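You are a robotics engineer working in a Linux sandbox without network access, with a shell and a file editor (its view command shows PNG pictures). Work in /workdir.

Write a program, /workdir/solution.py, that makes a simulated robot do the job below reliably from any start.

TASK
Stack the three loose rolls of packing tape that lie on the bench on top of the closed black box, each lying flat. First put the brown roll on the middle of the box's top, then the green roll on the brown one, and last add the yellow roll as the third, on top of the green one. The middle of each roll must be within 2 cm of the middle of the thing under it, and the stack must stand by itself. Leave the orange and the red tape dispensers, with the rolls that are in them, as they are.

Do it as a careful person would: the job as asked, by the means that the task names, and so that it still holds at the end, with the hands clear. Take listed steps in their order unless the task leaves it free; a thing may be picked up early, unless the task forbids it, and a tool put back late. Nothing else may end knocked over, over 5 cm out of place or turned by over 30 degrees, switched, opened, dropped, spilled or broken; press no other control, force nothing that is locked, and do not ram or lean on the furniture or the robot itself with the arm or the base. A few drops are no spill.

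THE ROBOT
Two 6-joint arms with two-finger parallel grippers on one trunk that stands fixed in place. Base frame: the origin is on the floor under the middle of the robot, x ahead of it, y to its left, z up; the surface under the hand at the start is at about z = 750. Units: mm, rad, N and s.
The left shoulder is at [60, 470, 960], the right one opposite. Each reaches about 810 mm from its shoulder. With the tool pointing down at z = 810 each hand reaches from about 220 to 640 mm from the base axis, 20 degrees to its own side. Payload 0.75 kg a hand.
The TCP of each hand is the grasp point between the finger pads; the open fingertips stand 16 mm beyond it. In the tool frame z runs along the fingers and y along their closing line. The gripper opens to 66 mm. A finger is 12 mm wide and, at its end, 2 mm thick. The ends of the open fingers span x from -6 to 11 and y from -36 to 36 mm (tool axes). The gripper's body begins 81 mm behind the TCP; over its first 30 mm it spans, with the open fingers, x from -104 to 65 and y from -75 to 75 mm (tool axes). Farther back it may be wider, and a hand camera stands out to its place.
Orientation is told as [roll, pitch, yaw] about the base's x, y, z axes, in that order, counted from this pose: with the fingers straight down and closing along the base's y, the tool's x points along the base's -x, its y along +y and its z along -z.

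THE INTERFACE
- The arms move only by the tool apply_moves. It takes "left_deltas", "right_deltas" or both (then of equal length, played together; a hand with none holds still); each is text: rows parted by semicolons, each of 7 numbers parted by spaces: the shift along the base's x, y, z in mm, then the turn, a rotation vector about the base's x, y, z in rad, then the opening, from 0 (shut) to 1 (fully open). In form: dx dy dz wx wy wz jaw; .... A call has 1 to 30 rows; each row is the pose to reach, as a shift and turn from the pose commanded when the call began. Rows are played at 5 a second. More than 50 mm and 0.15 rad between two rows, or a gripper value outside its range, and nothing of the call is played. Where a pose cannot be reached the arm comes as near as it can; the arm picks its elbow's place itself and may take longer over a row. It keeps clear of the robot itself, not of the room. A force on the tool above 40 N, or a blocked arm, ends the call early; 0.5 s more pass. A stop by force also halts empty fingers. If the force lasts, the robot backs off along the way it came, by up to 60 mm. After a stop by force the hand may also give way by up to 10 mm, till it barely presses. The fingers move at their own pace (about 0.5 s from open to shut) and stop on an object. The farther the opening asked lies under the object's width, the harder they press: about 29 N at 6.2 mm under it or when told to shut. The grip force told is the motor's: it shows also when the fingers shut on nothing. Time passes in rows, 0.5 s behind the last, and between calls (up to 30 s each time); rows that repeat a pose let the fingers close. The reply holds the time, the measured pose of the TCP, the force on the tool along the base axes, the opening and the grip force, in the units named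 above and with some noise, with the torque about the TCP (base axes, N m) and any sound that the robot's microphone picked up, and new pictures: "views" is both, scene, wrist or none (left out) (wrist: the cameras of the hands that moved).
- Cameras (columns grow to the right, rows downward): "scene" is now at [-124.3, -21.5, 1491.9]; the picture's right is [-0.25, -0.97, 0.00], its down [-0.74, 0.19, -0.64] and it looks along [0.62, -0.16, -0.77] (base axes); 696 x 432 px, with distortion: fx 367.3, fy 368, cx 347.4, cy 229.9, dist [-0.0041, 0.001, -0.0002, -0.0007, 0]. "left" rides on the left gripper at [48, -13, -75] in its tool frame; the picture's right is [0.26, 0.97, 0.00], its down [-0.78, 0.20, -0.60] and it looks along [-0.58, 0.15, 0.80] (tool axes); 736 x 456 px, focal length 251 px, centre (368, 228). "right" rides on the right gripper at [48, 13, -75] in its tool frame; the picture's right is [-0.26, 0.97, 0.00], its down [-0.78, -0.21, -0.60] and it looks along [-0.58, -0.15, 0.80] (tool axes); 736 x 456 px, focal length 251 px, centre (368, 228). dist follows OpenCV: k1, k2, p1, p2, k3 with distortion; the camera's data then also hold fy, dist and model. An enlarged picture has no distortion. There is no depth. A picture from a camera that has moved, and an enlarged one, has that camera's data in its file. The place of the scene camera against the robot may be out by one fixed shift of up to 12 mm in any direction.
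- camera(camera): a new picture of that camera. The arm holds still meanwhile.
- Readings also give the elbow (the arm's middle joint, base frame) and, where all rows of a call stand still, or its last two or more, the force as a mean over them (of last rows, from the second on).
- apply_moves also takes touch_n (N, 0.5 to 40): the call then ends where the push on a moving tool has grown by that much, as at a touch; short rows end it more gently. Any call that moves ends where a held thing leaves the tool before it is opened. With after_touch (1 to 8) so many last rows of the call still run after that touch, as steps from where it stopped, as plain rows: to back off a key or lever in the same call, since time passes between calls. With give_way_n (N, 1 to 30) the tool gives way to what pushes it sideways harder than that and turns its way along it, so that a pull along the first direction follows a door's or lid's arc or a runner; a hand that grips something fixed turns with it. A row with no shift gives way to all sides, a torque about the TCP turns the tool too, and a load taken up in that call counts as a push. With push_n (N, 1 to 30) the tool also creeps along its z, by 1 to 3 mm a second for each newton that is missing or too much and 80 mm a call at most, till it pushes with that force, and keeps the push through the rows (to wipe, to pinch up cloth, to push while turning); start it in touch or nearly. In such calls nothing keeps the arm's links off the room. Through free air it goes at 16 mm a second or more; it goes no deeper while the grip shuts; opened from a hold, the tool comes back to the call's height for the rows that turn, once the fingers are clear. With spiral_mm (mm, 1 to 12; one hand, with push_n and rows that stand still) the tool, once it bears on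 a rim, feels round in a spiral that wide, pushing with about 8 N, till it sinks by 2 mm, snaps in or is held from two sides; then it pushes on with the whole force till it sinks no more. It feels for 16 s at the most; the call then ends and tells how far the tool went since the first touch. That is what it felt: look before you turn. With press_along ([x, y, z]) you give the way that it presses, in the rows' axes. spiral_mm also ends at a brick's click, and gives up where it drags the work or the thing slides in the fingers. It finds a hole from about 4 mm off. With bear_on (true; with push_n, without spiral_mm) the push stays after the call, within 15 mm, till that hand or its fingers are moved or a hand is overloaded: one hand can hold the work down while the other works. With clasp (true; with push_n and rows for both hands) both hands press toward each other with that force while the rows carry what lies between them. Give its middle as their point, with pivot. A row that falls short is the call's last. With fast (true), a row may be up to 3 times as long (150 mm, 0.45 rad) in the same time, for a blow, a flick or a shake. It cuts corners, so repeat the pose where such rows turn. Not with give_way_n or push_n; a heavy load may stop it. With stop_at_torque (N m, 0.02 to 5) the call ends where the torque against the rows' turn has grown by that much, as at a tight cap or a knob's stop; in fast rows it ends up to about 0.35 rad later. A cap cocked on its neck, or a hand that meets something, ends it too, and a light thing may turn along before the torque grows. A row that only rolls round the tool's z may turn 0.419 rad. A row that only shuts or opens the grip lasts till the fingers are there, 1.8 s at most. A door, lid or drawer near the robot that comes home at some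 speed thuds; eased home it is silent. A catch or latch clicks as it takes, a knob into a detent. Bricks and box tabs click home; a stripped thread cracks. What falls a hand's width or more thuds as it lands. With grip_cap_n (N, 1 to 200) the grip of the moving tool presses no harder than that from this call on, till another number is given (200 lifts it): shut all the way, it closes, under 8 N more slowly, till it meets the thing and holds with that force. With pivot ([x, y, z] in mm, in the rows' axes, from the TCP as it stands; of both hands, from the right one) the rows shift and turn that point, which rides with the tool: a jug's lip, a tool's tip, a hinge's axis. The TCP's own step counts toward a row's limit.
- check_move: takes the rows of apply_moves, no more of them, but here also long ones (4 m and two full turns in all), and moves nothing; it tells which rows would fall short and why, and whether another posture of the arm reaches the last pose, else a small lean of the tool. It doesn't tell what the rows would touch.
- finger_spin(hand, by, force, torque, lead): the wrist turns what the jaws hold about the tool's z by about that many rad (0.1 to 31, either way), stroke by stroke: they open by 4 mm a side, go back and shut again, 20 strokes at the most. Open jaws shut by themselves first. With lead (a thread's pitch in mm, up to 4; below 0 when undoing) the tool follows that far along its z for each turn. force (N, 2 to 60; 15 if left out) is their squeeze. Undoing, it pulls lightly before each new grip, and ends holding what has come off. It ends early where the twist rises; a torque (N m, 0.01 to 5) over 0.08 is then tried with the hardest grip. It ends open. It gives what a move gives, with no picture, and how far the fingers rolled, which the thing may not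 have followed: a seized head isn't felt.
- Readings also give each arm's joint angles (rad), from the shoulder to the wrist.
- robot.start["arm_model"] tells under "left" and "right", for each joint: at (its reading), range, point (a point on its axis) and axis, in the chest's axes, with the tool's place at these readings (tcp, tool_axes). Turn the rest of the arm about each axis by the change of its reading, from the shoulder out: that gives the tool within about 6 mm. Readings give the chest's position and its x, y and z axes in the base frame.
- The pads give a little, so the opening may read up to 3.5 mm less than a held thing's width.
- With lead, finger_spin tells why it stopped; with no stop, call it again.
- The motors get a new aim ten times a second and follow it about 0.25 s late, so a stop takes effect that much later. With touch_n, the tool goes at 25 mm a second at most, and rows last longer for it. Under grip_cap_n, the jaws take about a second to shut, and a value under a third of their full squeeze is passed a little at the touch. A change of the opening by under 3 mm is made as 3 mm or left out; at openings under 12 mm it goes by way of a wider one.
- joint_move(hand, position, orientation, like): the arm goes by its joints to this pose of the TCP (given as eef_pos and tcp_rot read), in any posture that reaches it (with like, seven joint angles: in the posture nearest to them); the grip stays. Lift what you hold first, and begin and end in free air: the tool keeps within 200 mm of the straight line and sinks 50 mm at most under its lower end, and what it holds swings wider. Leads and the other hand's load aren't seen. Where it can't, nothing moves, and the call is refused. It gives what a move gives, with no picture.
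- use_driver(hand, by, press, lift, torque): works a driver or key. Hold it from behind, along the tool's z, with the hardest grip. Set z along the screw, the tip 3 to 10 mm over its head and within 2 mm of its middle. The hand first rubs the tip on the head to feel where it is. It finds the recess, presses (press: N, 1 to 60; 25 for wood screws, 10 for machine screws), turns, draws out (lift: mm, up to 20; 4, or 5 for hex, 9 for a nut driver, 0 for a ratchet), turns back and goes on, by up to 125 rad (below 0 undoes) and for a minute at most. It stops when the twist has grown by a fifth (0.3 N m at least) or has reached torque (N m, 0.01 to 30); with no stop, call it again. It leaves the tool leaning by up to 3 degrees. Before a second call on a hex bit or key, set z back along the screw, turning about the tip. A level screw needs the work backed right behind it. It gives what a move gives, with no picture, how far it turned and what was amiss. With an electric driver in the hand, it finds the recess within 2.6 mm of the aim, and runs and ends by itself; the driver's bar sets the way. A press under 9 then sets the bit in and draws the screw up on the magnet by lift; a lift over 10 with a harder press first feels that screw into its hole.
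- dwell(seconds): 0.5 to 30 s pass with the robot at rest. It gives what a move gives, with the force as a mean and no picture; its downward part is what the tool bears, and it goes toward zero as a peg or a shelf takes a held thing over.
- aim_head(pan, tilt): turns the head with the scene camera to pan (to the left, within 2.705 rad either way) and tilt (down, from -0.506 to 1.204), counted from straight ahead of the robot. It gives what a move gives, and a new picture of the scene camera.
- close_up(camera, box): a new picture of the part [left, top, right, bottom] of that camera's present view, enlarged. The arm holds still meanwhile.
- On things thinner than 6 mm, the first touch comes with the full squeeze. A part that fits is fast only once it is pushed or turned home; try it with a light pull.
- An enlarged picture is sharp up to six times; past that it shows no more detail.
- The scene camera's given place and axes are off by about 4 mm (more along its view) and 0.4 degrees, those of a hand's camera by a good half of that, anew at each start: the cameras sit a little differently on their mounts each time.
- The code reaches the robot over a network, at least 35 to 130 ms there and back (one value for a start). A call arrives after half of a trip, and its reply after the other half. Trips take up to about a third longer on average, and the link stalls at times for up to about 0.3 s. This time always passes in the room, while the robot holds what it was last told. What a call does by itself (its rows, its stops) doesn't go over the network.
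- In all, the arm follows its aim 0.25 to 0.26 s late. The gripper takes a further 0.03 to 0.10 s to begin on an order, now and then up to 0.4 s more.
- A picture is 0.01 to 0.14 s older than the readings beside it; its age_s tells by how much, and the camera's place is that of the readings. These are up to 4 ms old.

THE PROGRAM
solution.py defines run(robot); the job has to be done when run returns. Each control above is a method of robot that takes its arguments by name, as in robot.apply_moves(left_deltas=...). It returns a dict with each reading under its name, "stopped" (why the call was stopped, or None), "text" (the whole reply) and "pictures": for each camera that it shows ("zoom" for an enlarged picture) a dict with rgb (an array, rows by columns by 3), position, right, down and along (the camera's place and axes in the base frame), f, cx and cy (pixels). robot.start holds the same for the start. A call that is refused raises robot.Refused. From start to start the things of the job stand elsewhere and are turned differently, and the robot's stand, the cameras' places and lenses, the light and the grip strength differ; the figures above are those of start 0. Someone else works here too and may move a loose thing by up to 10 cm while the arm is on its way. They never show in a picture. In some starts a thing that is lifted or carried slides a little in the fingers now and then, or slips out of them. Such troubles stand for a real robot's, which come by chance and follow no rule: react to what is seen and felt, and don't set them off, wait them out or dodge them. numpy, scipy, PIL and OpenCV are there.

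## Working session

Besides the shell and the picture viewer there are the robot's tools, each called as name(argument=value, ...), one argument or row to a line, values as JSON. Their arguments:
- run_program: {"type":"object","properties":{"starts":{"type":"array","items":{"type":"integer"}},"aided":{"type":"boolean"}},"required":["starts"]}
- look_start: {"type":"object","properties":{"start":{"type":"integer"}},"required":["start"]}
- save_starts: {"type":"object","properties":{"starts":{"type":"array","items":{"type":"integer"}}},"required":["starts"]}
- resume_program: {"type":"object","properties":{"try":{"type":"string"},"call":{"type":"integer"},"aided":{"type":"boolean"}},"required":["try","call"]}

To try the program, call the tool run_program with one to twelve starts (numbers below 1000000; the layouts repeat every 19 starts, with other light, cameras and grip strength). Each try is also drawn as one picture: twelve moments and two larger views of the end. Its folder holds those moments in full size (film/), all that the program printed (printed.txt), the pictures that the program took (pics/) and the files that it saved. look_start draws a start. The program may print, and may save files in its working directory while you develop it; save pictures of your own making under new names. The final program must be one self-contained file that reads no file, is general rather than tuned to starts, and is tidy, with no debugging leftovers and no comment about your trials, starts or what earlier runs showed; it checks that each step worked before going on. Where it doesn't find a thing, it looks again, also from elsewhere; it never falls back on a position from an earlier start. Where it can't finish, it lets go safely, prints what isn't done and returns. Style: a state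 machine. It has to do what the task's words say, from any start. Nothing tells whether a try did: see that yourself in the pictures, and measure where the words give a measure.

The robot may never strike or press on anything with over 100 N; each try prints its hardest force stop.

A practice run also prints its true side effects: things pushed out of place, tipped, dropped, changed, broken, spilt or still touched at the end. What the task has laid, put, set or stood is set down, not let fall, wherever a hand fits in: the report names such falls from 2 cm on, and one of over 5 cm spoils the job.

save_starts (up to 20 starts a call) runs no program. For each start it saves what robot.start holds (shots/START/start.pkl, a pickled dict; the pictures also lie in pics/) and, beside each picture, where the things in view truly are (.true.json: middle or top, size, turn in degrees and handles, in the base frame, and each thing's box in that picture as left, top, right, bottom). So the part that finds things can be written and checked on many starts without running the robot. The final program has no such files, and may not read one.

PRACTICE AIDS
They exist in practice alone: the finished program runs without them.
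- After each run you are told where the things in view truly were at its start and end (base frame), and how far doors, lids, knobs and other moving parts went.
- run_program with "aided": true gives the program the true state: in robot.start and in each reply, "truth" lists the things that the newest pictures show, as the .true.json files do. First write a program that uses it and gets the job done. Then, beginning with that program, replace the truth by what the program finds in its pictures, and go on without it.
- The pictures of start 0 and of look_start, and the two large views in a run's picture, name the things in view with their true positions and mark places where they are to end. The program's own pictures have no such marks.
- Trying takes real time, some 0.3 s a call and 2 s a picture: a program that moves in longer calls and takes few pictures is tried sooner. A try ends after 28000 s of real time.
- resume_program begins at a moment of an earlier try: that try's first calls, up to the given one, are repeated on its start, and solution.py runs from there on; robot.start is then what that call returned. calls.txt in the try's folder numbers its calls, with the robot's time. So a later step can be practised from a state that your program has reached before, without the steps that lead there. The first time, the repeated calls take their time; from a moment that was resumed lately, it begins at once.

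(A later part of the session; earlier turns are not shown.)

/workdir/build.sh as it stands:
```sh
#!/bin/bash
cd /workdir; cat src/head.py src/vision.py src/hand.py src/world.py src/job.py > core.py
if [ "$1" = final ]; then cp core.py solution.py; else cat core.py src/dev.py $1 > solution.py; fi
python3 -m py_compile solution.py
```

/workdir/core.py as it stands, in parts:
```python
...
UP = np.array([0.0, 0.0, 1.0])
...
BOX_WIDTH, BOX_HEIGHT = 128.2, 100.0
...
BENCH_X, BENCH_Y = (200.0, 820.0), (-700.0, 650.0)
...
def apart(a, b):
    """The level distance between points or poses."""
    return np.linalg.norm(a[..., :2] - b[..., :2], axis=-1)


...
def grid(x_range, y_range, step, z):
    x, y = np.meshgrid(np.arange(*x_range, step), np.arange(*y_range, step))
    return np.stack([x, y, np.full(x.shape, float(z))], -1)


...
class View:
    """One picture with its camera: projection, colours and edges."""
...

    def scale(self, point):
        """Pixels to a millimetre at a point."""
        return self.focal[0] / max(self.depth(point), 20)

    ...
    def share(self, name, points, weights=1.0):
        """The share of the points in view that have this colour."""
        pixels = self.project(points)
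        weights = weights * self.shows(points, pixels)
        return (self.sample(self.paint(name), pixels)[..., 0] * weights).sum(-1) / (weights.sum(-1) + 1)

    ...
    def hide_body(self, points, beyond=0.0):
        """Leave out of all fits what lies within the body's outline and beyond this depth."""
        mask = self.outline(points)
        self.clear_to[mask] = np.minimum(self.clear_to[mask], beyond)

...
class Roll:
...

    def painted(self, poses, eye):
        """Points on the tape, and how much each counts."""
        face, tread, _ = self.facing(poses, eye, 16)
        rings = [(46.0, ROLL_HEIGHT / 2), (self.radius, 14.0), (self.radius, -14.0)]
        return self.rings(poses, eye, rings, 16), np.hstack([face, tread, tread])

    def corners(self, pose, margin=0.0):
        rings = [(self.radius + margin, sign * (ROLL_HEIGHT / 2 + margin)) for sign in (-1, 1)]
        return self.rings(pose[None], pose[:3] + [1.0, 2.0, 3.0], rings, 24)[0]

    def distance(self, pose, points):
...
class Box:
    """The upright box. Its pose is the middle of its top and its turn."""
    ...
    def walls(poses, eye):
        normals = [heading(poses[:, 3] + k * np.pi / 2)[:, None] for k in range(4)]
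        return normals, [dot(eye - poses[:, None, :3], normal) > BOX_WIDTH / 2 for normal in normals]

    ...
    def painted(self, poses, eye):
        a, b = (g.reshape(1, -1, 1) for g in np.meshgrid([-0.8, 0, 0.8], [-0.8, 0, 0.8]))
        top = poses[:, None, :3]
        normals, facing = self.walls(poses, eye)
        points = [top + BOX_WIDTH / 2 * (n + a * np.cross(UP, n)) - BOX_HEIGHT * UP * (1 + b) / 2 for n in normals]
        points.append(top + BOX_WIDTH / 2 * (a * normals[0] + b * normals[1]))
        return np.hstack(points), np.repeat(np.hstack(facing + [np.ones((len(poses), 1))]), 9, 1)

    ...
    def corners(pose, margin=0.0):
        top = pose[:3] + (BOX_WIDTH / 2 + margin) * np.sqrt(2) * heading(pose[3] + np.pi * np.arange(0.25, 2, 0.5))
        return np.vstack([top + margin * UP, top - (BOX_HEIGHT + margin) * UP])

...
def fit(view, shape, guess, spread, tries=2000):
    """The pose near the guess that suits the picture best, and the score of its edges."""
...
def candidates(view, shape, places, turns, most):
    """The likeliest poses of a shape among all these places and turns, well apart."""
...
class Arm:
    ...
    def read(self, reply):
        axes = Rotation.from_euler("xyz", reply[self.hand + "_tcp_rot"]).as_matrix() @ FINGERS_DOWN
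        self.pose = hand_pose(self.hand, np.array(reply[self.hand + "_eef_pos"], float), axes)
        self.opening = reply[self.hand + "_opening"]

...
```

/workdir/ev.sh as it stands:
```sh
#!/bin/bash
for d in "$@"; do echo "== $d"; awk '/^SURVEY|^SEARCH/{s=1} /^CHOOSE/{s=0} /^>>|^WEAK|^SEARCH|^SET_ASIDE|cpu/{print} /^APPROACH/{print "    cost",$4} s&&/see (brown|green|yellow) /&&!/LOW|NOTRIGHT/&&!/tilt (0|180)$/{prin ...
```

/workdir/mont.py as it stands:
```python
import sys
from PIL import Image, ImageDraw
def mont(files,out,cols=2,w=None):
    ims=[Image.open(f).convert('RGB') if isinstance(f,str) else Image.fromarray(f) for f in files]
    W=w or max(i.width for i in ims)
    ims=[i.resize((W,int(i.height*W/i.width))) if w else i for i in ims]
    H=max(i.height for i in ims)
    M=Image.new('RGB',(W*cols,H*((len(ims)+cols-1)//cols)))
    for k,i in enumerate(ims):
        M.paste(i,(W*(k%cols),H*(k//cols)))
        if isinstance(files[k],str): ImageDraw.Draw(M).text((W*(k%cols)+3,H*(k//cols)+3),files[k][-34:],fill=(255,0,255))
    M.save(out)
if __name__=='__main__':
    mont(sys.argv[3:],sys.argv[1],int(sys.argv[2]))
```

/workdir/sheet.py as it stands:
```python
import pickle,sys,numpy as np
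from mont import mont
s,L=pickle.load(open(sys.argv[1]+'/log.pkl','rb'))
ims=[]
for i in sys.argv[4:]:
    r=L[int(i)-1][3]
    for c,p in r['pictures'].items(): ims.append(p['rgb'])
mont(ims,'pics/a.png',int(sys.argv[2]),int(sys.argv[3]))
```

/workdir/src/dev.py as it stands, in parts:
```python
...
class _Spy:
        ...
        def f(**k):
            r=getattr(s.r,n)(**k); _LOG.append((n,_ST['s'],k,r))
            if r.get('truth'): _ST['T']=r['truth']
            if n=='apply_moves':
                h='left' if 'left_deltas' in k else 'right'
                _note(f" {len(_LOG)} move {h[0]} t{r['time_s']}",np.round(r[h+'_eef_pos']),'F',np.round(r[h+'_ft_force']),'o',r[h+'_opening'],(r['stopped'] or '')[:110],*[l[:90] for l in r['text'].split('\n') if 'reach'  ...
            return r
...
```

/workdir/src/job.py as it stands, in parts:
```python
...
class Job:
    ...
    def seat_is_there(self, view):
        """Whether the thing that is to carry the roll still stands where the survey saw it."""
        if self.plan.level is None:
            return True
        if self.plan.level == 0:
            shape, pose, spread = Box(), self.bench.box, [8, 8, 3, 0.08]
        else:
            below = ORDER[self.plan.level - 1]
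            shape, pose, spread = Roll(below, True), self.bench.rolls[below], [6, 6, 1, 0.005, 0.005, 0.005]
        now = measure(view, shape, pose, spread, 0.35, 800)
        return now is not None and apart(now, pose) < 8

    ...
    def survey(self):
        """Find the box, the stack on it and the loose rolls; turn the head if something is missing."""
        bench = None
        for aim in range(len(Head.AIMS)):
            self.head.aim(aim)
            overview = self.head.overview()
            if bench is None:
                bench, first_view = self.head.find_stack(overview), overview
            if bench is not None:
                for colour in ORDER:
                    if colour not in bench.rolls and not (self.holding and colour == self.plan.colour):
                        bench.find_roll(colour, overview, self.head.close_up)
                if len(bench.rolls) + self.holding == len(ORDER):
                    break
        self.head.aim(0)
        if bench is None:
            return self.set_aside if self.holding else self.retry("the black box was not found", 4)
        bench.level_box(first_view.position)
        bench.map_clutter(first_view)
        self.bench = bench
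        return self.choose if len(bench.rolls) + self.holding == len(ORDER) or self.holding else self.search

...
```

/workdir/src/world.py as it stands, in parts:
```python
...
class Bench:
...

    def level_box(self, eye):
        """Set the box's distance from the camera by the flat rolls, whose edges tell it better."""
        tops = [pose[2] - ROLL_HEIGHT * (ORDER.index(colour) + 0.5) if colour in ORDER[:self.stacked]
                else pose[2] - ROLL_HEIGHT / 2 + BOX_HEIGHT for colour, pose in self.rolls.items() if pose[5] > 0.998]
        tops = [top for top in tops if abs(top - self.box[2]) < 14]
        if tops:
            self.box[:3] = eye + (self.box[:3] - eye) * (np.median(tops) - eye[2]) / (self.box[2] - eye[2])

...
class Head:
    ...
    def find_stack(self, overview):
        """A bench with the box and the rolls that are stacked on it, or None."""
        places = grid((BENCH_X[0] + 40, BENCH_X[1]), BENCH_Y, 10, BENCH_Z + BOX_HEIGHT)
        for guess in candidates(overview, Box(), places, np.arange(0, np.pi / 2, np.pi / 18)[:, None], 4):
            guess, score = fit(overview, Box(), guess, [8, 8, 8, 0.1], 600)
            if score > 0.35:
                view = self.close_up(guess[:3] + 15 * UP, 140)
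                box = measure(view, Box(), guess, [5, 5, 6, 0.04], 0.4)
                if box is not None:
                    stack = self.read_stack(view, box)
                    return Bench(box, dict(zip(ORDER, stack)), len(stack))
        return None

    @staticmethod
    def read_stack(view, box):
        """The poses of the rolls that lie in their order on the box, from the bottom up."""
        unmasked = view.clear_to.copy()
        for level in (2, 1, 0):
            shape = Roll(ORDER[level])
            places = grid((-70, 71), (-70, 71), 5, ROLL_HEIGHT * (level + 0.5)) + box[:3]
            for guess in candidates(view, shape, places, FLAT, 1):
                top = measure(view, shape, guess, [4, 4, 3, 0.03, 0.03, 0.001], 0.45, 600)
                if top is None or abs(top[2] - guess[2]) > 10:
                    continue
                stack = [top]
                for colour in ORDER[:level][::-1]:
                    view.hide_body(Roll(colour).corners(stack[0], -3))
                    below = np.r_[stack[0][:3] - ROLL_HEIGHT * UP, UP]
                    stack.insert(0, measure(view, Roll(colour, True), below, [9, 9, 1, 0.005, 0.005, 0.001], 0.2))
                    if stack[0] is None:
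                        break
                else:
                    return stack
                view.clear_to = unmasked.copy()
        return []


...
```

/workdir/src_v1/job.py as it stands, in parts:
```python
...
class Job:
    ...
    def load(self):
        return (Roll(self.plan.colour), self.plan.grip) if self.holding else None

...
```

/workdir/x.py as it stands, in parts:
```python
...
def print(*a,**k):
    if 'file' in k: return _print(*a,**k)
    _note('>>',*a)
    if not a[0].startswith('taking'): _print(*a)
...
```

run_program(
  starts=[14,15,16,18],
  aided=true,
)

```text
start 14: the program ran to its end; ended at 142 s after 122 calls; force stops 0; side effects: none; picture: runs/013_start14/film.png
truly, at the start (base frame, mm): tape roll middle [340.0, 190.0, 774.0], turned -90.0 degrees; tape box middle [265.0, -27.0, 800.0], turned -96.0 degrees; tape roll middle [330.0, -180.0, 774.0], turned -90.0 degrees; tape roll middle [530.0, -150.0, 774.0], turned -90.0 degrees; tape dispenser middle [365.0, -369.0, 783.0], turned -90.0 degrees; tape dispenser middle [696.0, -467.0, 783.0], turned -81.0 degrees; green tape roll middle [330.0, -346.0, 784.0], turned to -0.0 degrees (shut 0.0, open 360.0); used tape strip middle [642.0, 146.0, 768.0], its own corners [[663.0, 21.0, 750.0], [658.0, 272.0, 791.0], [620.0, 271.0, 777.0], [625.0, 20.0, 750.0]], 100% lying open; anti-slip strip pack middle [242.0, -365.0, 757.0], turned -88.0 degrees
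truly, at the end (base frame, mm): tape roll middle [265.0, -29.0, 874.0], turned -60.0 degrees; tape box middle [265.0, -27.0, 800.0], turned -96.0 degrees; tape roll middle [266.0, -29.0, 922.0], turned -83.0 degrees; tape roll middle [265.0, -29.0, 970.0], turned -67.0 degrees; tape dispenser middle [365.0, -369.0, 783.0], turned -90.0 degrees; tape dispenser middle [696.0, -467.0, 783.0], turned -81.0 degrees; green tape roll middle [330.0, -346.0, 784.0], turned to -0.0 degrees (shut 0.0, open 360.0); shoe box middle [412.0, -557.0, 790.0], turned -90.0 degrees; anti-slip strip pack middle [242.0, -365.0, 757.0], turned -88.0 degrees; stretch film roll middle [475.0, -569.0, 776.0], turned -120.0 degrees
truly, parts that move: green tape roll turns from 0 (shut) to 360 (open) degrees: -0 at the start, -0 to -0 on the way, -0 at the end; yellow tape roll turns from 0 (shut) to 360 (open) degrees: -0 at the start, -0 to -0 on the way, -0 at the end; scale power key slides from 0 (shut) to 3 (open) mm: -0 at the start, -0 to -0 on the way, -0 at the end; tare key slides from 0 (shut) to 3 (open) mm: -0 at the start, -0 to -0 on the way, -0 at the end
the green roll is not where it was
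the yellow roll is not where it was
the black box was not found
the black box was not found
done; off the middle by brown 1 mm, green 2 mm, yellow 2 mm

start 15: the program ran to its end; ended at 120 s after 92 calls; force stops 0; side effects: none; picture: runs/013_start15/film.png
truly, at the start (base frame, mm): tape roll middle [340.0, 190.0, 774.0], turned -90.0 degrees; tape box middle [349.0, -5.0, 800.0], turned 64.0 degrees; tape roll middle [330.0, -180.0, 774.0], turned -90.0 degrees; tape roll middle [530.0, -150.0, 774.0], turned -90.0 degrees; tape dispenser middle [397.0, -381.0, 783.0], turned -108.0 degrees; tape dispenser middle [681.0, -396.0, 783.0], turned -38.0 degrees; green tape roll middle [371.0, -348.0, 784.0], turned to -0.0 degrees (shut 0.0, open 360.0); anti-slip strip pack middle [242.0, -365.0, 757.0], turned -88.0 degrees; used tape strip middle [642.0, 146.0, 768.0], its own corners [[663.0, 21.0, 750.0], [658.0, 272.0, 791.0], [620.0, 271.0, 777.0], [625.0, 20.0, 750.0]], 100% lying open
truly, at the end (base frame, mm): tape roll middle [349.0, -6.0, 874.0], turned -86.0 degrees; tape box middle [349.0, -5.0, 800.0], turned 64.0 degrees; tape roll middle [352.0, -5.0, 922.0], turned -116.0 degrees; tape roll middle [353.0, -5.0, 970.0], turned -67.0 degrees; tape dispenser middle [397.0, -381.0, 783.0], turned -108.0 degrees; tape dispenser middle [681.0, -396.0, 783.0], turned -38.0 degrees; green tape roll middle [371.0, -348.0, 784.0], turned to -0.0 degrees (shut 0.0, open 360.0); shoe box middle [412.0, -557.0, 790.0], turned -90.0 degrees; anti-slip strip pack middle [242.0, -365.0, 757.0], turned -88.0 degrees; stretch film roll middle [475.0, -569.0, 776.0], turned -120.0 degrees; yellow tape roll middle [642.0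, -407.0, 784.0], turned to -0.0 degrees (shut 0.0, open 360.0)
truly, parts that move: green tape roll turns from 0 (shut) to 360 (open) degrees: -0 at the start, -0 to -0 on the way, -0 at the end; yellow tape roll turns from 0 (shut) to 360 (open) degrees: -0 at the start, -0 to -0 on the way, -0 at the end; tare key slides from 0 (shut) to 3 (open) mm: -0 at the start, -0 to -0 on the way, -0 at the end; scale power key slides from 0 (shut) to 3 (open) mm: -0 at the start, -0 to -0 on the way, -0 at the end; print key slides from 0 (shut) to 3 (open) mm: -0 at the start, -0 to -0 on the way, -0 at the end; printer power key slides from 0 (shut) to 3 (open) mm: -0 at the start, -0 to -0 on the way, -0 at the end
the brown roll is not where it was
the yellow roll is not where it was
done; off the middle by brown 1 mm, green 3 mm, yellow 2 mm

start 16: the program ran to its end; ended at 130 s after 92 calls; force stops 0; side effects: none; picture: runs/013_start16/film.png
truly, at the start (base frame, mm): tape roll middle [340.0, 140.0, 774.0], turned -90.0 degrees; tape box middle [291.0, -67.0, 800.0], turned 97.0 degrees; tape roll middle [330.0, -230.0, 774.0], turned -90.0 degrees; tape roll middle [530.0, -200.0, 774.0], turned -90.0 degrees; tape dispenser middle [402.0, -373.0, 783.0], turned -81.0 degrees; tape dispenser middle [679.0, -444.0, 783.0], turned -142.0 degrees; green tape roll middle [364.0, -355.0, 784.0], turned to -0.0 degrees (shut 0.0, open 360.0); anti-slip strip pack middle [242.0, -415.0, 757.0], turned -89.0 degrees; yellow tape roll middle [678.0, -404.0, 784.0], turned to -0.0 degrees (shut 0.0, open 360.0); shoe box middle [412.0, -607.0, 790.0], turned -90.0 degrees
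truly, at the end (base frame, mm): tape roll middle [290.0, -67.0, 874.0], turned -75.0 degrees; tape box middle [291.0, -67.0, 800.0], turned 97.0 degrees; tape roll middle [291.0, -69.0, 922.0], turned -82.0 degrees; tape roll middle [292.0, -70.0, 970.0], turned -67.0 degrees; tape dispenser middle [402.0, -373.0, 783.0], turned -81.0 degrees; tape dispenser middle [679.0, -444.0, 783.0], turned -142.0 degrees; green tape roll middle [364.0, -355.0, 784.0], turned to -0.0 degrees (shut 0.0, open 360.0); anti-slip strip pack middle [242.0, -415.0, 757.0], turned -89.0 degrees; shoe box middle [412.0, -607.0, 790.0], turned -90.0 degrees; stretch film roll middle [475.0, -619.0, 776.0], turned -120.0 degrees
truly, parts that move: green tape roll turns from 0 (shut) to 360 (open) degrees: -0 at the start, -0 to -0 on the way, -0 at the end; yellow tape roll turns from 0 (shut) to 360 (open) degrees: -0 at the start, -0 to -0 on the way, -0 at the end; scale power key slides from 0 (shut) to 3 (open) mm: -0 at the start, -0 to -0 on the way, -0 at the end; tare key slides from 0 (shut) to 3 (open) mm: -0 at the start, -0 to -0 on the way, -0 at the end
the brown roll is not where it was
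the yellow roll is not where it was
done; off the middle by brown 2 mm, green 2 mm, yellow 2 mm

start 18: the program ran to its end; ended at 121 s after 87 calls; force stops 0; side effects: none; picture: runs/013_start18/film.png
truly, at the start (base frame, mm): tape roll middle [340.0, 140.0, 774.0], turned -90.0 degrees; tape box middle [343.0, -70.0, 800.0], turned 2.0 degrees; tape roll middle [330.0, -230.0, 774.0], turned -90.0 degrees; tape roll middle [530.0, -200.0, 774.0], turned -90.0 degrees; tape dispenser middle [412.0, -412.0, 783.0], turned 160.0 degrees; tape dispenser middle [670.0, -367.0, 783.0], turned -1.0 degrees; green tape roll middle [446.0, -388.0, 784.0], turned to -0.0 degrees (shut 0.0, open 360.0); anti-slip strip pack middle [242.0, -415.0, 757.0], turned -89.0 degrees; yellow tape roll middle [646.0, -399.0, 784.0], turned to -0.0 degrees (shut 0.0, open 360.0)
truly, at the end (base frame, mm): tape roll middle [343.0, -72.0, 874.0], turned -47.0 degrees; tape box middle [343.0, -70.0, 800.0], turned 2.0 degrees; tape roll middle [344.0, -72.0, 922.0], turned -89.0 degrees; tape roll middle [344.0, -72.0, 970.0], turned -66.0 degrees; tape dispenser middle [412.0, -412.0, 783.0], turned 160.0 degrees; tape dispenser middle [670.0, -367.0, 783.0], turned -1.0 degrees; anti-slip strip pack middle [242.0, -415.0, 757.0], turned -89.0 degrees; green tape roll middle [446.0, -388.0, 784.0], turned to -0.0 degrees (shut 0.0, open 360.0); shoe box middle [412.0, -607.0, 790.0], turned -90.0 degrees; stretch film roll middle [475.0, -619.0, 776.0], turned -120.0 degrees; yellow tape roll middle [646.0, -399.0, 784.0], turned to -0.0 degrees (shut 0.0, open 360.0)
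truly, parts that move: green tape roll turns from 0 (shut) to 360 (open) degrees: -0 at the start, -0 to -0 on the way, -0 at the end; yellow tape roll turns from 0 (shut) to 360 (open) degrees: -0 at the start, -0 to -0 on the way, -0 at the end; scale power key slides from 0 (shut) to 3 (open) mm: -0 at the start, -0 to -0 on the way, -0 at the end; tare key slides from 0 (shut) to 3 (open) mm: -0 at the start, -0 to -0 on the way, -0 at the end
the green roll is not where it was
the yellow roll is not where it was
done; off the middle by brown 3 mm, green 1 mm, yellow 1 mm
```

```bash
cd /workdir; awk '/^      lag/{next}{print}' runs/013_start14/notes.txt | sed 's/  */ /g' | grep -n -E 'black|>>|^SURVEY' | cut -c1-140; grep -n -E "aim_head" runs/013_start14/calls.txt | cut -c1-100
```

```text
4:SURVEY
5: 5 see black scn [260.6 -27.9 853.8] [1.47] d9 s0.71 err [-4.4 -0.9 3.8] true [265. -27. 850.] tilt 0
10:>> taking the brown roll with the left hand
27: 18 see black scn [257. -26.8 862.6] [1.46] d2 s0.72 err [-8. 0.2 12.6] true [265. -27. 850.] tilt 0
30: 20 see black scn [257.2 -26.8 862.2] [1.46] d2 s0.70 err [-7.8 0.2 12.2] true [265. -27. 850.] tilt 0
38: 26 see black scn [257.1 -26.9 861.4] [1.46] d1 s0.66 err [-7.9 0.1 11.4] true [265. -27. 850.] tilt 0
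44:SURVEY
45: 31 see black scn [256.5 -26.7 863.4] [1.47] d1 s0.60 err [-8.5 0.3 13.4] true [265. -27. 850.] tilt 0
50:>> taking the green roll with the right hand
55:>> the green roll is not where it was
58:SURVEY
59: 38 see black scn [256.5 -26.7 863.3] [1.47] d0 s0.60 err [-8.5 0.3 13.3] true [265. -27. 850.] tilt 0
64:>> taking the green roll with the right hand
95:SURVEY
96: 61 see black scn [306.4 -31.8 863.8] [-0.1] d2 s0.39 NOTRIGHT LOW err [41.4 -4.8 13.8] true [265. -27. 850.] tilt 0
97: 62 see black scn [256.5 -26.7 863.3] [1.47] d1 s0.55 err [-8.5 0.3 13.3] true [265. -27. 850.] tilt 0
102:>> taking the yellow roll with the right hand
107:>> the yellow roll is not where it was
110:SURVEY
111: 68 see black scn [306.5 -31.8 863.5] [-0.1] d2 s0.39 NOTRIGHT LOW err [41.5 -4.8 13.5] true [265. -27. 850.] tilt 0
112: 69 see black scn [256.5 -26.7 863.4] [1.47] d1 s0.55 err [-8.5 0.3 13.4] true [265. -27. 850.] tilt 0
117:>> taking the yellow roll with the right hand
150:SURVEY
151: 93 see black scn [256.5 -26.7 863.4] [1.47] d1 s0.61 NOTRIGHT err [-8.5 0.3 13.4] true [265. -27. 850.] tilt 0
152: 94 see black scn [256.5 -26.7 863.4] [1.47] d1 s0.61 NOTRIGHT err [-8.5 0.3 13.4] true [265. -27. 850.] tilt 0
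153: 97 see black scn [257.5 -27.4 864.2] [1.47] d0 s0.63 NOTRIGHT err [-7.5 -0.4 14.2] true [265. -27. 850.] tilt 0
154: 100 see black scn [255.3 -25.7 861.9] [1.47] d0 s0.58 NOTRIGHT err [-9.7 1.3 11.9] true [265. -27. 850.] tilt 0
155:>> the black box was not found
157:SURVEY
158: 103 see black scn [256.9 -26.6 862.7] [1.46] d1 s0.62 NOTRIGHT err [-8.1 0.4 12.7] true [265. -27. 850.] tilt 0
159: 104 see black scn [256.9 -26.6 862.6] [1.46] d1 s0.62 NOTRIGHT err [-8.1 0.4 12.6] true [265. -27. 850.] tilt 0
160: 107 see black scn [257.6 -27.4 864.3] [1.46] d1 s0.63 NOTRIGHT err [-7.4 -0.4 14.3] true [265. -27. 850.] tilt 0
161: 110 see black scn [255.5 -25.8 861.8] [1.46] d1 s0.57 NOTRIGHT err [-9.5 1.2 11.8] true [265. -27. 850.] tilt 0
162:>> the black box was not found
164:SURVEY
165: 113 see black scn [257. -26.6 862.7] [1.46] d1 s0.62 NOTRIGHT err [-8. 0.4 12.7] true [265. -27. 850.] tilt 0
166: 114 see black scn [256.9 -26.6 862.8] [1.46] d1 s0.62 NOTRIGHT err [-8.1 0.4 12.8] true [265. -27. 850.] tilt 0
167: 117 see black scn [257.6 -27.4 864.2] [1.47] d0 s0.62 NOTRIGHT err [-7.4 -0.4 14.2] true [265. -27. 850.] tilt 0
168: 120 see black scn [255.4 -25.9 861.9] [1.46] d1 s0.57 NOTRIGHT err [-9.6 1.1 11.9] true [265. -27. 850.] tilt 0
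169: 121 see black scn [254.5 -25.7 861.3] [-0.1] d2 s0.57 err [-10.5 1.3 11.3] true [265. -27. 850.] tilt 0
175:>> done; off the middle by brown 1 mm, green 2 mm, yellow 2 mm
3:3 7.2 s aim_head
95:95 123.3 s aim_head
98:98 125.6 s aim_head
101:101 127.8 s aim_head
105:105 130.1 s aim_head
108:108 132.3 s aim_head
111:111 134.4 s aim_head
115:115 136.8 s aim_head
118:118 139.1 s aim_head
122:122 141.7 s aim_head
```

```bash
cd /workdir; python3 sheet.py runs/013_start14 2 700 92 93
```

```text
(no output)
```

View /workdir/pics/a.png

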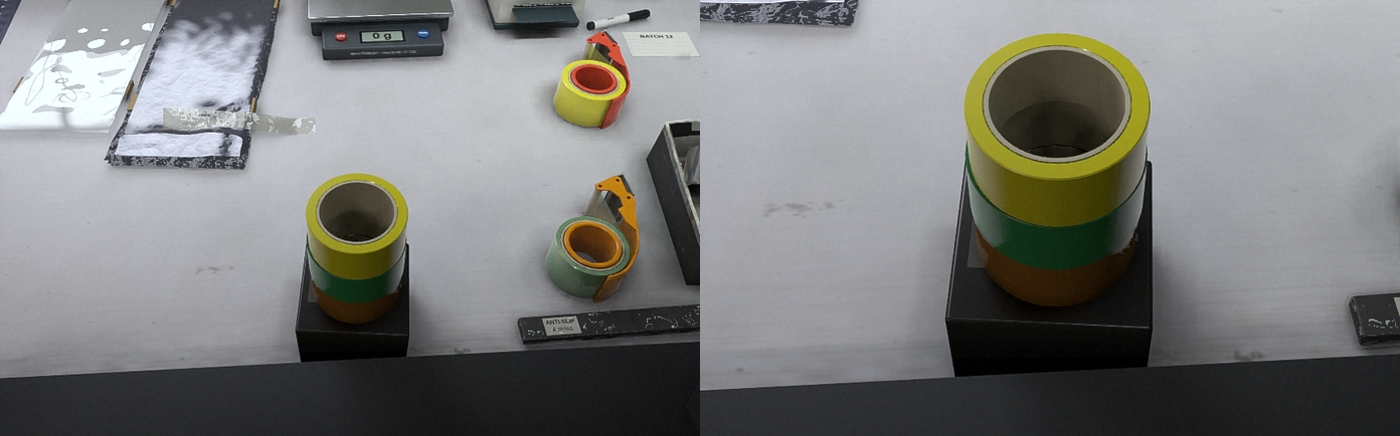

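```bash
cd /workdir; cp core.py core_old.py; python3 - <<'E'
p='src/vision.py'; s=open(p).read()
old=s[s.index("    def painted(self, poses, eye):\n        a, b ="):s.index("    @staticmethod\n    def corners(pose, margin=0.0):\n        top")]
new='''    def painted(self, poses, eye):
        """Points on the walls and in the corners of the top, which a stack leaves bare."""
        a, b = (g.reshape(1, -1, 1) for g in np.meshgrid([-0.8, 0, 0.8], [0.1, 0.4, 0.8]))
        top = poses[:, None, :3]
        normals, facing = self.walls(poses, eye)
        points = [top + BOX_WIDTH / 2 * (n + a * np.cross(UP, n)) - BOX_HEIGHT * b * UP for n in normals]
        points += [top + 0.41 * BOX_WIDTH * (n + np.cross(UP, n)) for n in normals]
        return np.hstack(points), np.hstack([np.repeat(np.hstack(facing), 9, 1), np.full((len(poses), 4), 2.0)])

'''
s=s.replace(old,new)
s=s.replace('''    def scale(self, point):''','''    def at_height(self, point, z):
        """The point at this height that lies on the same line of sight."""
        return self.position + (point - self.position) * (z - self.position[2]) / (point[2] - self.position[2])

    def scale(self, point):''')
open(p,'w').write(s)
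p='src/world.py'; s=open(p).read()
s=s.replace("def level_box(self, eye):","def level_box(self, view):")
s=s.replace("if abs(top - self.box[2]) < 14]","if abs(top - self.box[2]) < 20]")
s=s.replace("self.box[:3] = eye + (self.box[:3] - eye) * (np.median(tops) - eye[2]) / (self.box[2] - eye[2])","self.box[:3] = view.at_height(self.box[:3], np.median(tops))")
s=s.replace("[4, 4, 3, 0.03, 0.03, 0.001], 0.45, 600)","[5, 5, 5, 0.03, 0.03, 0.001], 0.45, 800)")
s=s.replace("abs(top[2] - guess[2]) > 10","abs(top[2] - guess[2]) > 18")
open(p,'w').write(s)
p='src/job.py'; s=open(p).read()
s=s.replace("bench.level_box(first_view.position)","bench.level_box(first_view)")
s=s.replace("apart(now, pose) < 8","apart(view.at_height(now[:3], pose[2]), pose) < 8")
open(p,'w').write(s)
E
./build.sh x.py
cat > tbox.py <<'E'
import pickle,sys,glob,importlib,numpy as np
from multiprocessing import Pool
import cv2; cv2.setNumThreads(1)
def one(d):
    try: s,L=pickle.load(open(d+'/log.pkl','rb'))
    except Exception: return []
    if not L or len(L[0])!=4: return []
    T=None; out=[]; white=None; prev=''
    for i,(n,st,k,r) in enumerate(L):
        for t in r.get('truth') or []:
            if t['name']=='tape box': T=np.array(t['centre'])+[0,0,50]
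        if n=='aim_head': sc=r['pictures']['scene']; white=1
        if n=='close_up' and st=='survey' and k['box'][2]-k['box'][0]>380 and white:
            row=[d,i+1]
            for M in ('core_old','core'):
                C=importlib.import_module(M)
                v=C.View(r['pictures']['zoom'],C.View(sc).white)
                v.hide_body(np.array([[x,y,C.PLATE_Z] for x in (0,C.PLATE_X+5) for y in (-550,550)]),0)
                places=C.grid((C.BENCH_X[0]+40,C.BENCH_X[1]),C.BENCH_Y,10,850)
                res=[]
                for g in C.candidates(v,C.Box(),places,np.arange(0,np.pi/2,np.pi/18)[:,None],4):
                    g,score=C.fit(v,C.Box(),g,[8,8,8,0.1],600)
                    res.append((np.round(g[:3]),round(float(score),2),round(float(v.share('black',*C.Box().painted(g[None],v.position))[0]),2)))
                row.append(res)
            row.append(T); out.append(row)
    return out
if __name__=='__main__':
    with Pool(8) as p: R=sum(p.map(one,sys.argv[1:]),[])
    pickle.dump(R,open('tbox.pkl','wb')); print(len(R))
E
nproc; time python3 tbox.py runs/009_* runs/01[0-3]_* runs/008_*
```

```text
2
96
real	0m48.874s
user	1m33.040s
sys	0m3.260s
```

```bash
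cd /workdir; cat > tbox2.py <<'E'
import pickle,numpy as np
R=pickle.load(open('tbox.pkl','rb'))
for j,name in ((2,'old'),(3,'new')):
    rank=[];sh=[];sc=[];bad=[];wrong=[]
    for r in R:
        T=r[4]
        if T is None: continue
        ok=[i for i,x in enumerate(r[j]) if np.linalg.norm(x[0]-T)<28]
        if not ok: bad.append(r[:2]); continue
        rank.append(ok[0]); sh.append(r[j][ok[0]][2]); sc.append(r[j][ok[0]][1])
        wrong+=[x[1:] for i,x in enumerate(r[j]) if i<ok[0] and x[1]>.35]
    print(name,len(rank),'rank',np.bincount(rank),'share',np.sort(sh)[:8],'score',np.sort(sc)[:6],'bad',bad,'wrong-before',wrong)
print(sorted([(x[1],x[2]) for r in R if r[4] is not None for x in r[3] if np.linalg.norm(x[0]-r[4])>28])[-8:])
E
python3 tbox2.py
```

```text
old 80 rank [80] share [0.58 0.6  0.6  0.6  0.6  0.61 0.62 0.62] score [0.57 0.57 0.58 0.59 0.59 0.59] bad [] wrong-before []
new 80 rank [80] share [0.68 0.68 0.69 0.69 0.69 0.7  0.71 0.72] score [0.57 0.57 0.58 0.59 0.59 0.59] bad [] wrong-before []
[(0.44, 0.88), (0.44, 0.88), (0.48, 0.66), (0.48, 0.68), (0.48, 0.71), (0.51, 0.56), (0.55, 0.78), (0.55, 0.8)]
```

```bash
cd /workdir; python3 - <<'E'
import pickle,numpy as np,collections
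R=pickle.load(open('tbox.pkl','rb'))
print(collections.Counter(r[0][5:] for r in R))
s,L=pickle.load(open('runs/013_start14/log.pkl','rb'))
print([(i+1,k['box']) for i,(n,st,k,r) in enumerate(L) if n=='close_up' and st=='survey'][:8])
E
```

```text
Counter({'010_start1': 7, '010_start2': 6, '012_start13': 6, '010_start0': 5, '010_start3': 5, '010_start4': 5, '010_start5': 5, '011_start1': 5, '011_start2': 5, '011_start6': 5, '011_start7': 5, '012_start9': 5, '009_start0': 4, '009_start1': 4, '009_start2': 4, '009_start3': 4, '008_start123456': 4, '008_start20013': 4, '008_start7018': 4, '008_start90020': 4})
[(4, [187, 143, 505, 340]), (5, [260, 214, 435, 323]), (6, [228, 238, 320, 295]), (7, [352, 235, 443, 291]), (8, [340, 190, 418, 239]), (30, [187, 143, 505, 340]), (31, [260, 213, 435, 322]), (32, [352, 235, 443, 291])]
```

```bash
cd /workdir; sed -i "s/and k\['box'\]\[2\]-k\['box'\]\[0\]>380 and white:/and (L[i-1][1]!='survey' or L[i-1][0]=='aim_head') and white:/" tbox.py; time python3 tbox.py runs/009_* runs/01[0-3]_* runs/008_*; python3 tbox2.py
```

```text
191
old 151 rank [149   2] share [0.38 0.38 0.38 0.38 0.38 0.4  0.4  0.41] score [0.56 0.56 0.56 0.57 0.57 0.57] bad [] wrong-before [(0.44, 0.4), (0.44, 0.4)]
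new 151 rank [149   2] share [0.5  0.5  0.52 0.54 0.54 0.55 0.56 0.58] score [0.56 0.56 0.56 0.57 0.57 0.57] bad [] wrong-before [(0.44, 0.44), (0.44, 0.42)]
[(0.49, 0.49), (0.49, 0.55), (0.49, 0.55), (0.5, 0.55), (0.51, 0.47), (0.51, 0.56), (0.55, 0.78), (0.55, 0.8)]
real	1m33.567s
user	2m59.814s
sys	0m3.438s
```

```bash
cd /workdir; python3 - <<'E'
import pickle,numpy as np
R=pickle.load(open('tbox.pkl','rb'))
m=[]
for r in R:
    T=r[4]
    if T is None: continue
    ok=[x for x in r[3] if np.linalg.norm(x[0]-T)<28]; no=[x for x in r[3] if np.linalg.norm(x[0]-T)>=28]
    if no:
        b=max(no,key=lambda x:x[1]); m.append((round(max(x[1] for x in ok)-b[1],2),r[0][5:],r[1],b[0]-T,b[1:]))
for x in sorted(m,key=lambda x:x[0])[:10]: print(x)
E
```

```text
(0.13, '010_start5', 78, array([-37.,  13.,   0.]), (0.48, 0.66))
(0.13, '012_start11', 131, array([-105.,  -29.,  -12.]), (0.46, 0.52))
(0.13, '012_start11', 138, array([-105.,  -29.,  -11.]), (0.46, 0.53))
(0.13, '012_start11', 145, array([-105.,  -30.,  -11.]), (0.46, 0.5))
(0.13, '012_start11', 152, array([-105.,  -30.,  -11.]), (0.46, 0.6))
(0.13, '013_start14', 60, array([42., -5., 10.]), (0.44, 0.44))
(0.13, '013_start14', 67, array([42., -5., 11.]), (0.44, 0.42))
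(0.14, '010_start5', 100, array([-49.,  17.,  -1.]), (0.51, 0.56))
(0.15, '013_start18', 58, array([-122.,    8.,   -9.]), (0.49, 0.49))
(0.15, '013_start18', 64, array([-121.,    8.,  -11.]), (0.49, 0.49))
```

```bash
cd /workdir; python3 - <<'E'
p='src/world.py'; s=open(p).read()
s=s.replace('''        for guess in candidates(overview, Box(), places, np.arange(0, np.pi / 2, np.pi / 18)[:, None], 4):
            guess, score = fit(overview, Box(), guess, [8, 8, 8, 0.1], 600)
''','''        fits = [fit(overview, Box(), guess, [8, 8, 8, 0.1], 600)
                for guess in candidates(overview, Box(), places, np.arange(0, np.pi / 2, np.pi / 18)[:, None], 4)]
        for guess, score in sorted(fits, key=lambda f: -f[1]):
''')
open(p,'w').write(s)
E
(echo "SALT=1; MODE='box'"; cat fake.py) > x.py; ./build.sh x.py; ./ev.sh runs/013_start1[4568] | grep -v cost | grep -v taking
```

```text
== runs/013_start14
WEAK off [-15. 6. 0.]
WEAK off [-38. -42. 0.]
>> the green roll is not where it was
WEAK off [24. 65. 0.]
>> the yellow roll is not where it was
>> the black box was not found
>> the black box was not found
>> done; off the middle by brown 1 mm, green 2 mm, yellow 2 mm
== runs/013_start15
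WEAK off [34. 65. 0.]
>> the brown roll is not where it was
WEAK off [12. 10. 0.]
WEAK off [-16. -72. 0.]
>> the yellow roll is not where it was
>> done; off the middle by brown 1 mm, green 3 mm, yellow 2 mm
== runs/013_start16
WEAK off [-41. -14. 0.]
>> the brown roll is not where it was
WEAK off [ 16. -24. 0.]
WEAK off [-29. 37. 0.]
>> the yellow roll is not where it was
>> done; off the middle by brown 2 mm, green 2 mm, yellow 2 mm
== runs/013_start18
WEAK off [14. 19. 0.]
WEAK off [ 7. 53. 0.]
>> the green roll is not where it was
WEAK off [25. 60. 0.]
>> the yellow roll is not where it was
>> done; off the middle by brown 3 mm, green 1 mm, yellow 1 mm
```

run_program(
  starts=[14,19,22,27],
  aided=true,
)

```text
start 14: the program ran to its end; ended at 128 s after 88 calls; force stops 0; side effects: none; picture: runs/014_start14/film.png
truly, at the start (base frame, mm): tape roll middle [340.0, 190.0, 774.0], turned -90.0 degrees; tape box middle [265.0, -27.0, 800.0], turned -96.0 degrees; tape roll middle [330.0, -180.0, 774.0], turned -90.0 degrees; tape roll middle [530.0, -150.0, 774.0], turned -90.0 degrees; tape dispenser middle [365.0, -369.0, 783.0], turned -90.0 degrees; tape dispenser middle [696.0, -467.0, 783.0], turned -81.0 degrees; green tape roll middle [330.0, -346.0, 784.0], turned to -0.0 degrees (shut 0.0, open 360.0); used tape strip middle [642.0, 146.0, 768.0], its own corners [[663.0, 21.0, 750.0], [658.0, 272.0, 791.0], [620.0, 271.0, 777.0], [625.0, 20.0, 750.0]], 100% lying open; anti-slip strip pack middle [242.0, -365.0, 757.0], turned -88.0 degrees
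truly, at the end (base frame, mm): tape roll middle [264.0, -28.0, 874.0], turned -50.0 degrees; tape box middle [265.0, -27.0, 800.0], turned -96.0 degrees; tape roll middle [266.0, -29.0, 922.0], turned -93.0 degrees; tape roll middle [268.0, -29.0, 970.0], turned -77.0 degrees; tape dispenser middle [365.0, -369.0, 783.0], turned -90.0 degrees; tape dispenser middle [696.0, -467.0, 783.0], turned -81.0 degrees; green tape roll middle [330.0, -346.0, 784.0], turned to -0.0 degrees (shut 0.0, open 360.0); shoe box middle [412.0, -557.0, 790.0], turned -90.0 degrees; anti-slip strip pack middle [242.0, -365.0, 757.0], turned -88.0 degrees; stretch film roll middle [475.0, -569.0, 776.0], turned -120.0 degrees
truly, parts that move: green tape roll turns from 0 (shut) to 360 (open) degrees: -0 at the start, -0 to -0 on the way, -0 at the end; yellow tape roll turns from 0 (shut) to 360 (open) degrees: -0 at the start, -0 to -0 on the way, -0 at the end; tare key slides from 0 (shut) to 3 (open) mm: -0 at the start, -0 to -0 on the way, -0 at the end; scale power key slides from 0 (shut) to 3 (open) mm: -0 at the start, -0 to -0 on the way, -0 at the end
the seat of the brown roll is not where it was
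the seat of the green roll is not where it was
the seat of the yellow roll is not where it was
done; off the middle by brown 3 mm, green 2 mm, yellow 2 mm

start 19: the program ran to its end; ended at 130 s after 92 calls; force stops 0; side effects: none; picture: runs/014_start19/film.png
truly, at the start (base frame, mm): tape roll middle [340.0, 90.0, 774.0], turned -90.0 degrees; tape box middle [307.0, -114.0, 800.0], turned 27.0 degrees; tape roll middle [330.0, -280.0, 774.0], turned -90.0 degrees; tape roll middle [530.0, -250.0, 774.0], turned -90.0 degrees; tape dispenser middle [389.0, -448.0, 783.0], turned -60.0 degrees; tape dispenser middle [716.0, -431.0, 783.0], turned -2.0 degrees; green tape roll middle [348.0, -445.0, 784.0], turned to -0.0 degrees (shut 0.0, open 360.0); used tape strip middle [643.0, 46.0, 768.0], its own corners [[663.0, -79.0, 750.0], [658.0, 172.0, 791.0], [620.0, 171.0, 777.0], [625.0, -80.0, 750.0]], 100% lying open; anti-slip strip pack middle [242.0, -465.0, 757.0], turned -89.0 degrees
truly, at the end (base frame, mm): tape roll middle [310.0, -113.0, 874.0], turned -97.0 degrees; tape box middle [307.0, -114.0, 800.0], turned 27.0 degrees; tape roll middle [311.0, -114.0, 922.0], turned -80.0 degrees; tape roll middle [313.0, -114.0, 970.0], turned -77.0 degrees; tape dispenser middle [389.0, -448.0, 783.0], turned -60.0 degrees; tape dispenser middle [716.0, -431.0, 783.0], turned -2.0 degrees; green tape roll middle [348.0, -445.0, 784.0], turned to -0.0 degrees (shut 0.0, open 360.0); anti-slip strip pack middle [242.0, -465.0, 757.0], turned -89.0 degrees; shoe box middle [412.0, -657.0, 790.0], turned -90.0 degrees; stretch film roll middle [475.0, -669.0, 776.0], turned -120.0 degrees
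truly, parts that move: green tape roll turns from 0 (shut) to 360 (open) degrees: -0 at the start, -0 to -0 on the way, -0 at the end; yellow tape roll turns from 0 (shut) to 360 (open) degrees: -0 at the start, -0 to -0 on the way, -0 at the end; scale power key slides from 0 (shut) to 3 (open) mm: -0 at the start, -0 to -0 on the way, -0 at the end; tare key slides from 0 (shut) to 3 (open) mm: -0 at the start, -0 to -0 on the way, -0 at the end
the seat of the brown roll is not where it was
the seat of the green roll is not where it was
the seat of the yellow roll is not where it was
done; off the middle by brown 2 mm, green 2 mm, yellow 1 mm

start 22: the program ran to its end; ended at 135 s after 91 calls; force stops 0; side effects: none; picture: runs/014_start22/film.png
truly, at the start (base frame, mm): tape roll middle [390.0, 140.0, 774.0], turned -90.0 degrees; tape box middle [355.0, -65.0, 800.0], turned -137.0 degrees; tape roll middle [380.0, -230.0, 774.0], turned -90.0 degrees; tape roll middle [580.0, -200.0, 774.0], turned -90.0 degrees; tape dispenser middle [478.0, -413.0, 783.0], turned -4.0 degrees; tape dispenser middle [744.0, -512.0, 783.0], turned -26.0 degrees; anti-slip strip pack middle [292.0, -415.0, 757.0], turned -89.0 degrees; green tape roll middle [452.0, -445.0, 784.0], turned to -0.0 degrees (shut 0.0, open 360.0)
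truly, at the end (base frame, mm): tape roll middle [356.0, -67.0, 874.0], turned -63.0 degrees; tape box middle [355.0, -65.0, 800.0], turned -137.0 degrees; tape roll middle [357.0, -68.0, 922.0], turned -82.0 degrees; tape roll middle [358.0, -68.0, 970.0], turned -58.0 degrees; tape dispenser middle [478.0, -413.0, 783.0], turned -4.0 degrees; tape dispenser middle [744.0, -512.0, 783.0], turned -26.0 degrees; anti-slip strip pack middle [292.0, -415.0, 757.0], turned -89.0 degrees; green tape roll middle [452.0, -445.0, 784.0], turned to -0.0 degrees (shut 0.0, open 360.0); shoe box middle [462.0, -607.0, 790.0], turned -90.0 degrees; stretch film roll middle [525.0, -619.0, 776.0], turned -120.0 degrees
truly, parts that move: green tape roll turns from 0 (shut) to 360 (open) degrees: -0 at the start, -0 to -0 on the way, -0 at the end; yellow tape roll turns from 0 (shut) to 360 (open) degrees: -0 at the start, -0 to -0 on the way, -0 at the end; tare key slides from 0 (shut) to 3 (open) mm: -0 at the start, -0 to -0 on the way, -0 at the end; scale power key slides from 0 (shut) to 3 (open) mm: -0 at the start, -0 to -0 on the way, -0 at the end; printer power key slides from 0 (shut) to 3 (open) mm: -0 at the start, -0 to -0 on the way, -0 at the end
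the seat of the brown roll is not where it was
the seat of the green roll is not where it was
the seat of the yellow roll is not where it was
done; off the middle by brown 2 mm, green 2 mm, yellow 2 mm

start 27: the program ran to its end; ended at 130 s after 94 calls; force stops 0; side effects: none; picture: runs/014_start27/film.png
truly, at the start (base frame, mm): tape roll middle [340.0, 90.0, 774.0], turned -90.0 degrees; tape box middle [345.0, -119.0, 800.0], turned -128.0 degrees; tape roll middle [330.0, -280.0, 774.0], turned -90.0 degrees; tape roll middle [530.0, -250.0, 774.0], turned -90.0 degrees; tape dispenser middle [365.0, -469.0, 783.0], turned -90.0 degrees; tape dispenser middle [673.0, -513.0, 783.0], turned 16.0 degrees; green tape roll middle [330.0, -446.0, 784.0], turned to -0.0 degrees (shut 0.0, open 360.0); anti-slip strip pack middle [242.0, -465.0, 757.0], turned -88.0 degrees; shoe box middle [412.0, -657.0, 790.0], turned -90.0 degrees; yellow tape roll middle [660.0, -551.0, 784.0], turned to -0.0 degrees (shut 0.0, open 360.0); stretch film roll middle [475.0, -669.0, 776.0], turned -120.0 degrees
truly, at the end (base frame, mm): tape roll middle [345.0, -118.0, 874.0], turned -98.0 degrees; tape box middle [345.0, -119.0, 800.0], turned -128.0 degrees; tape roll middle [346.0, -119.0, 922.0], turned -81.0 degrees; tape roll middle [347.0, -119.0, 970.0], turned -79.0 degrees; tape dispenser middle [365.0, -469.0, 783.0], turned -90.0 degrees; tape dispenser middle [673.0, -513.0, 783.0], turned 16.0 degrees; green tape roll middle [330.0, -446.0, 784.0], turned to -0.0 degrees (shut 0.0, open 360.0); anti-slip strip pack middle [242.0, -465.0, 757.0], turned -88.0 degrees; shoe box middle [412.0, -657.0, 790.0], turned -90.0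 degrees; stretch film roll middle [475.0, -669.0, 776.0], turned -120.0 degrees
truly, parts that move: green tape roll turns from 0 (shut) to 360 (open) degrees: -0 at the start, -0 to -0 on the way, -0 at the end; yellow tape roll turns from 0 (shut) to 360 (open) degrees: -0 at the start, -0 to -0 on the way, -0 at the end; scale power key slides from 0 (shut) to 3 (open) mm: -0 at the start, -0 to -0 on the way, -0 at the end; tare key slides from 0 (shut) to 3 (open) mm: -0 at the start, -0 to -0 on the way, -0 at the end
the seat of the brown roll is not where it was
the seat of the green roll is not where it was
the seat of the yellow roll is not where it was
done; off the middle by brown 1 mm, green 2 mm, yellow 1 mm
```

```bash
cd /workdir; ./ev.sh runs/014_start* | grep WEAK | tr '\n' ' '; (echo "SALT=2; MODE='late'"; cat fake.py) > x.py; ./build.sh x.py
```

```text
WEAK off [-15. 6. 0.] WEAK off [-38. -42. 0.] WEAK off [24. 65. 0.] WEAK off [ 9. -18. 0.] WEAK off [ 62. -36. 0.] WEAK off [32. 82. 0.] WEAK off [15. 1. 0.] WEAK off [ 11. -74. 0.] WEAK off [-53. -6. 0.] WEAK off [-7. 19. 0.] WEAK off [50. -6. 0.] WEAK off [35. -7. 0.] 
```

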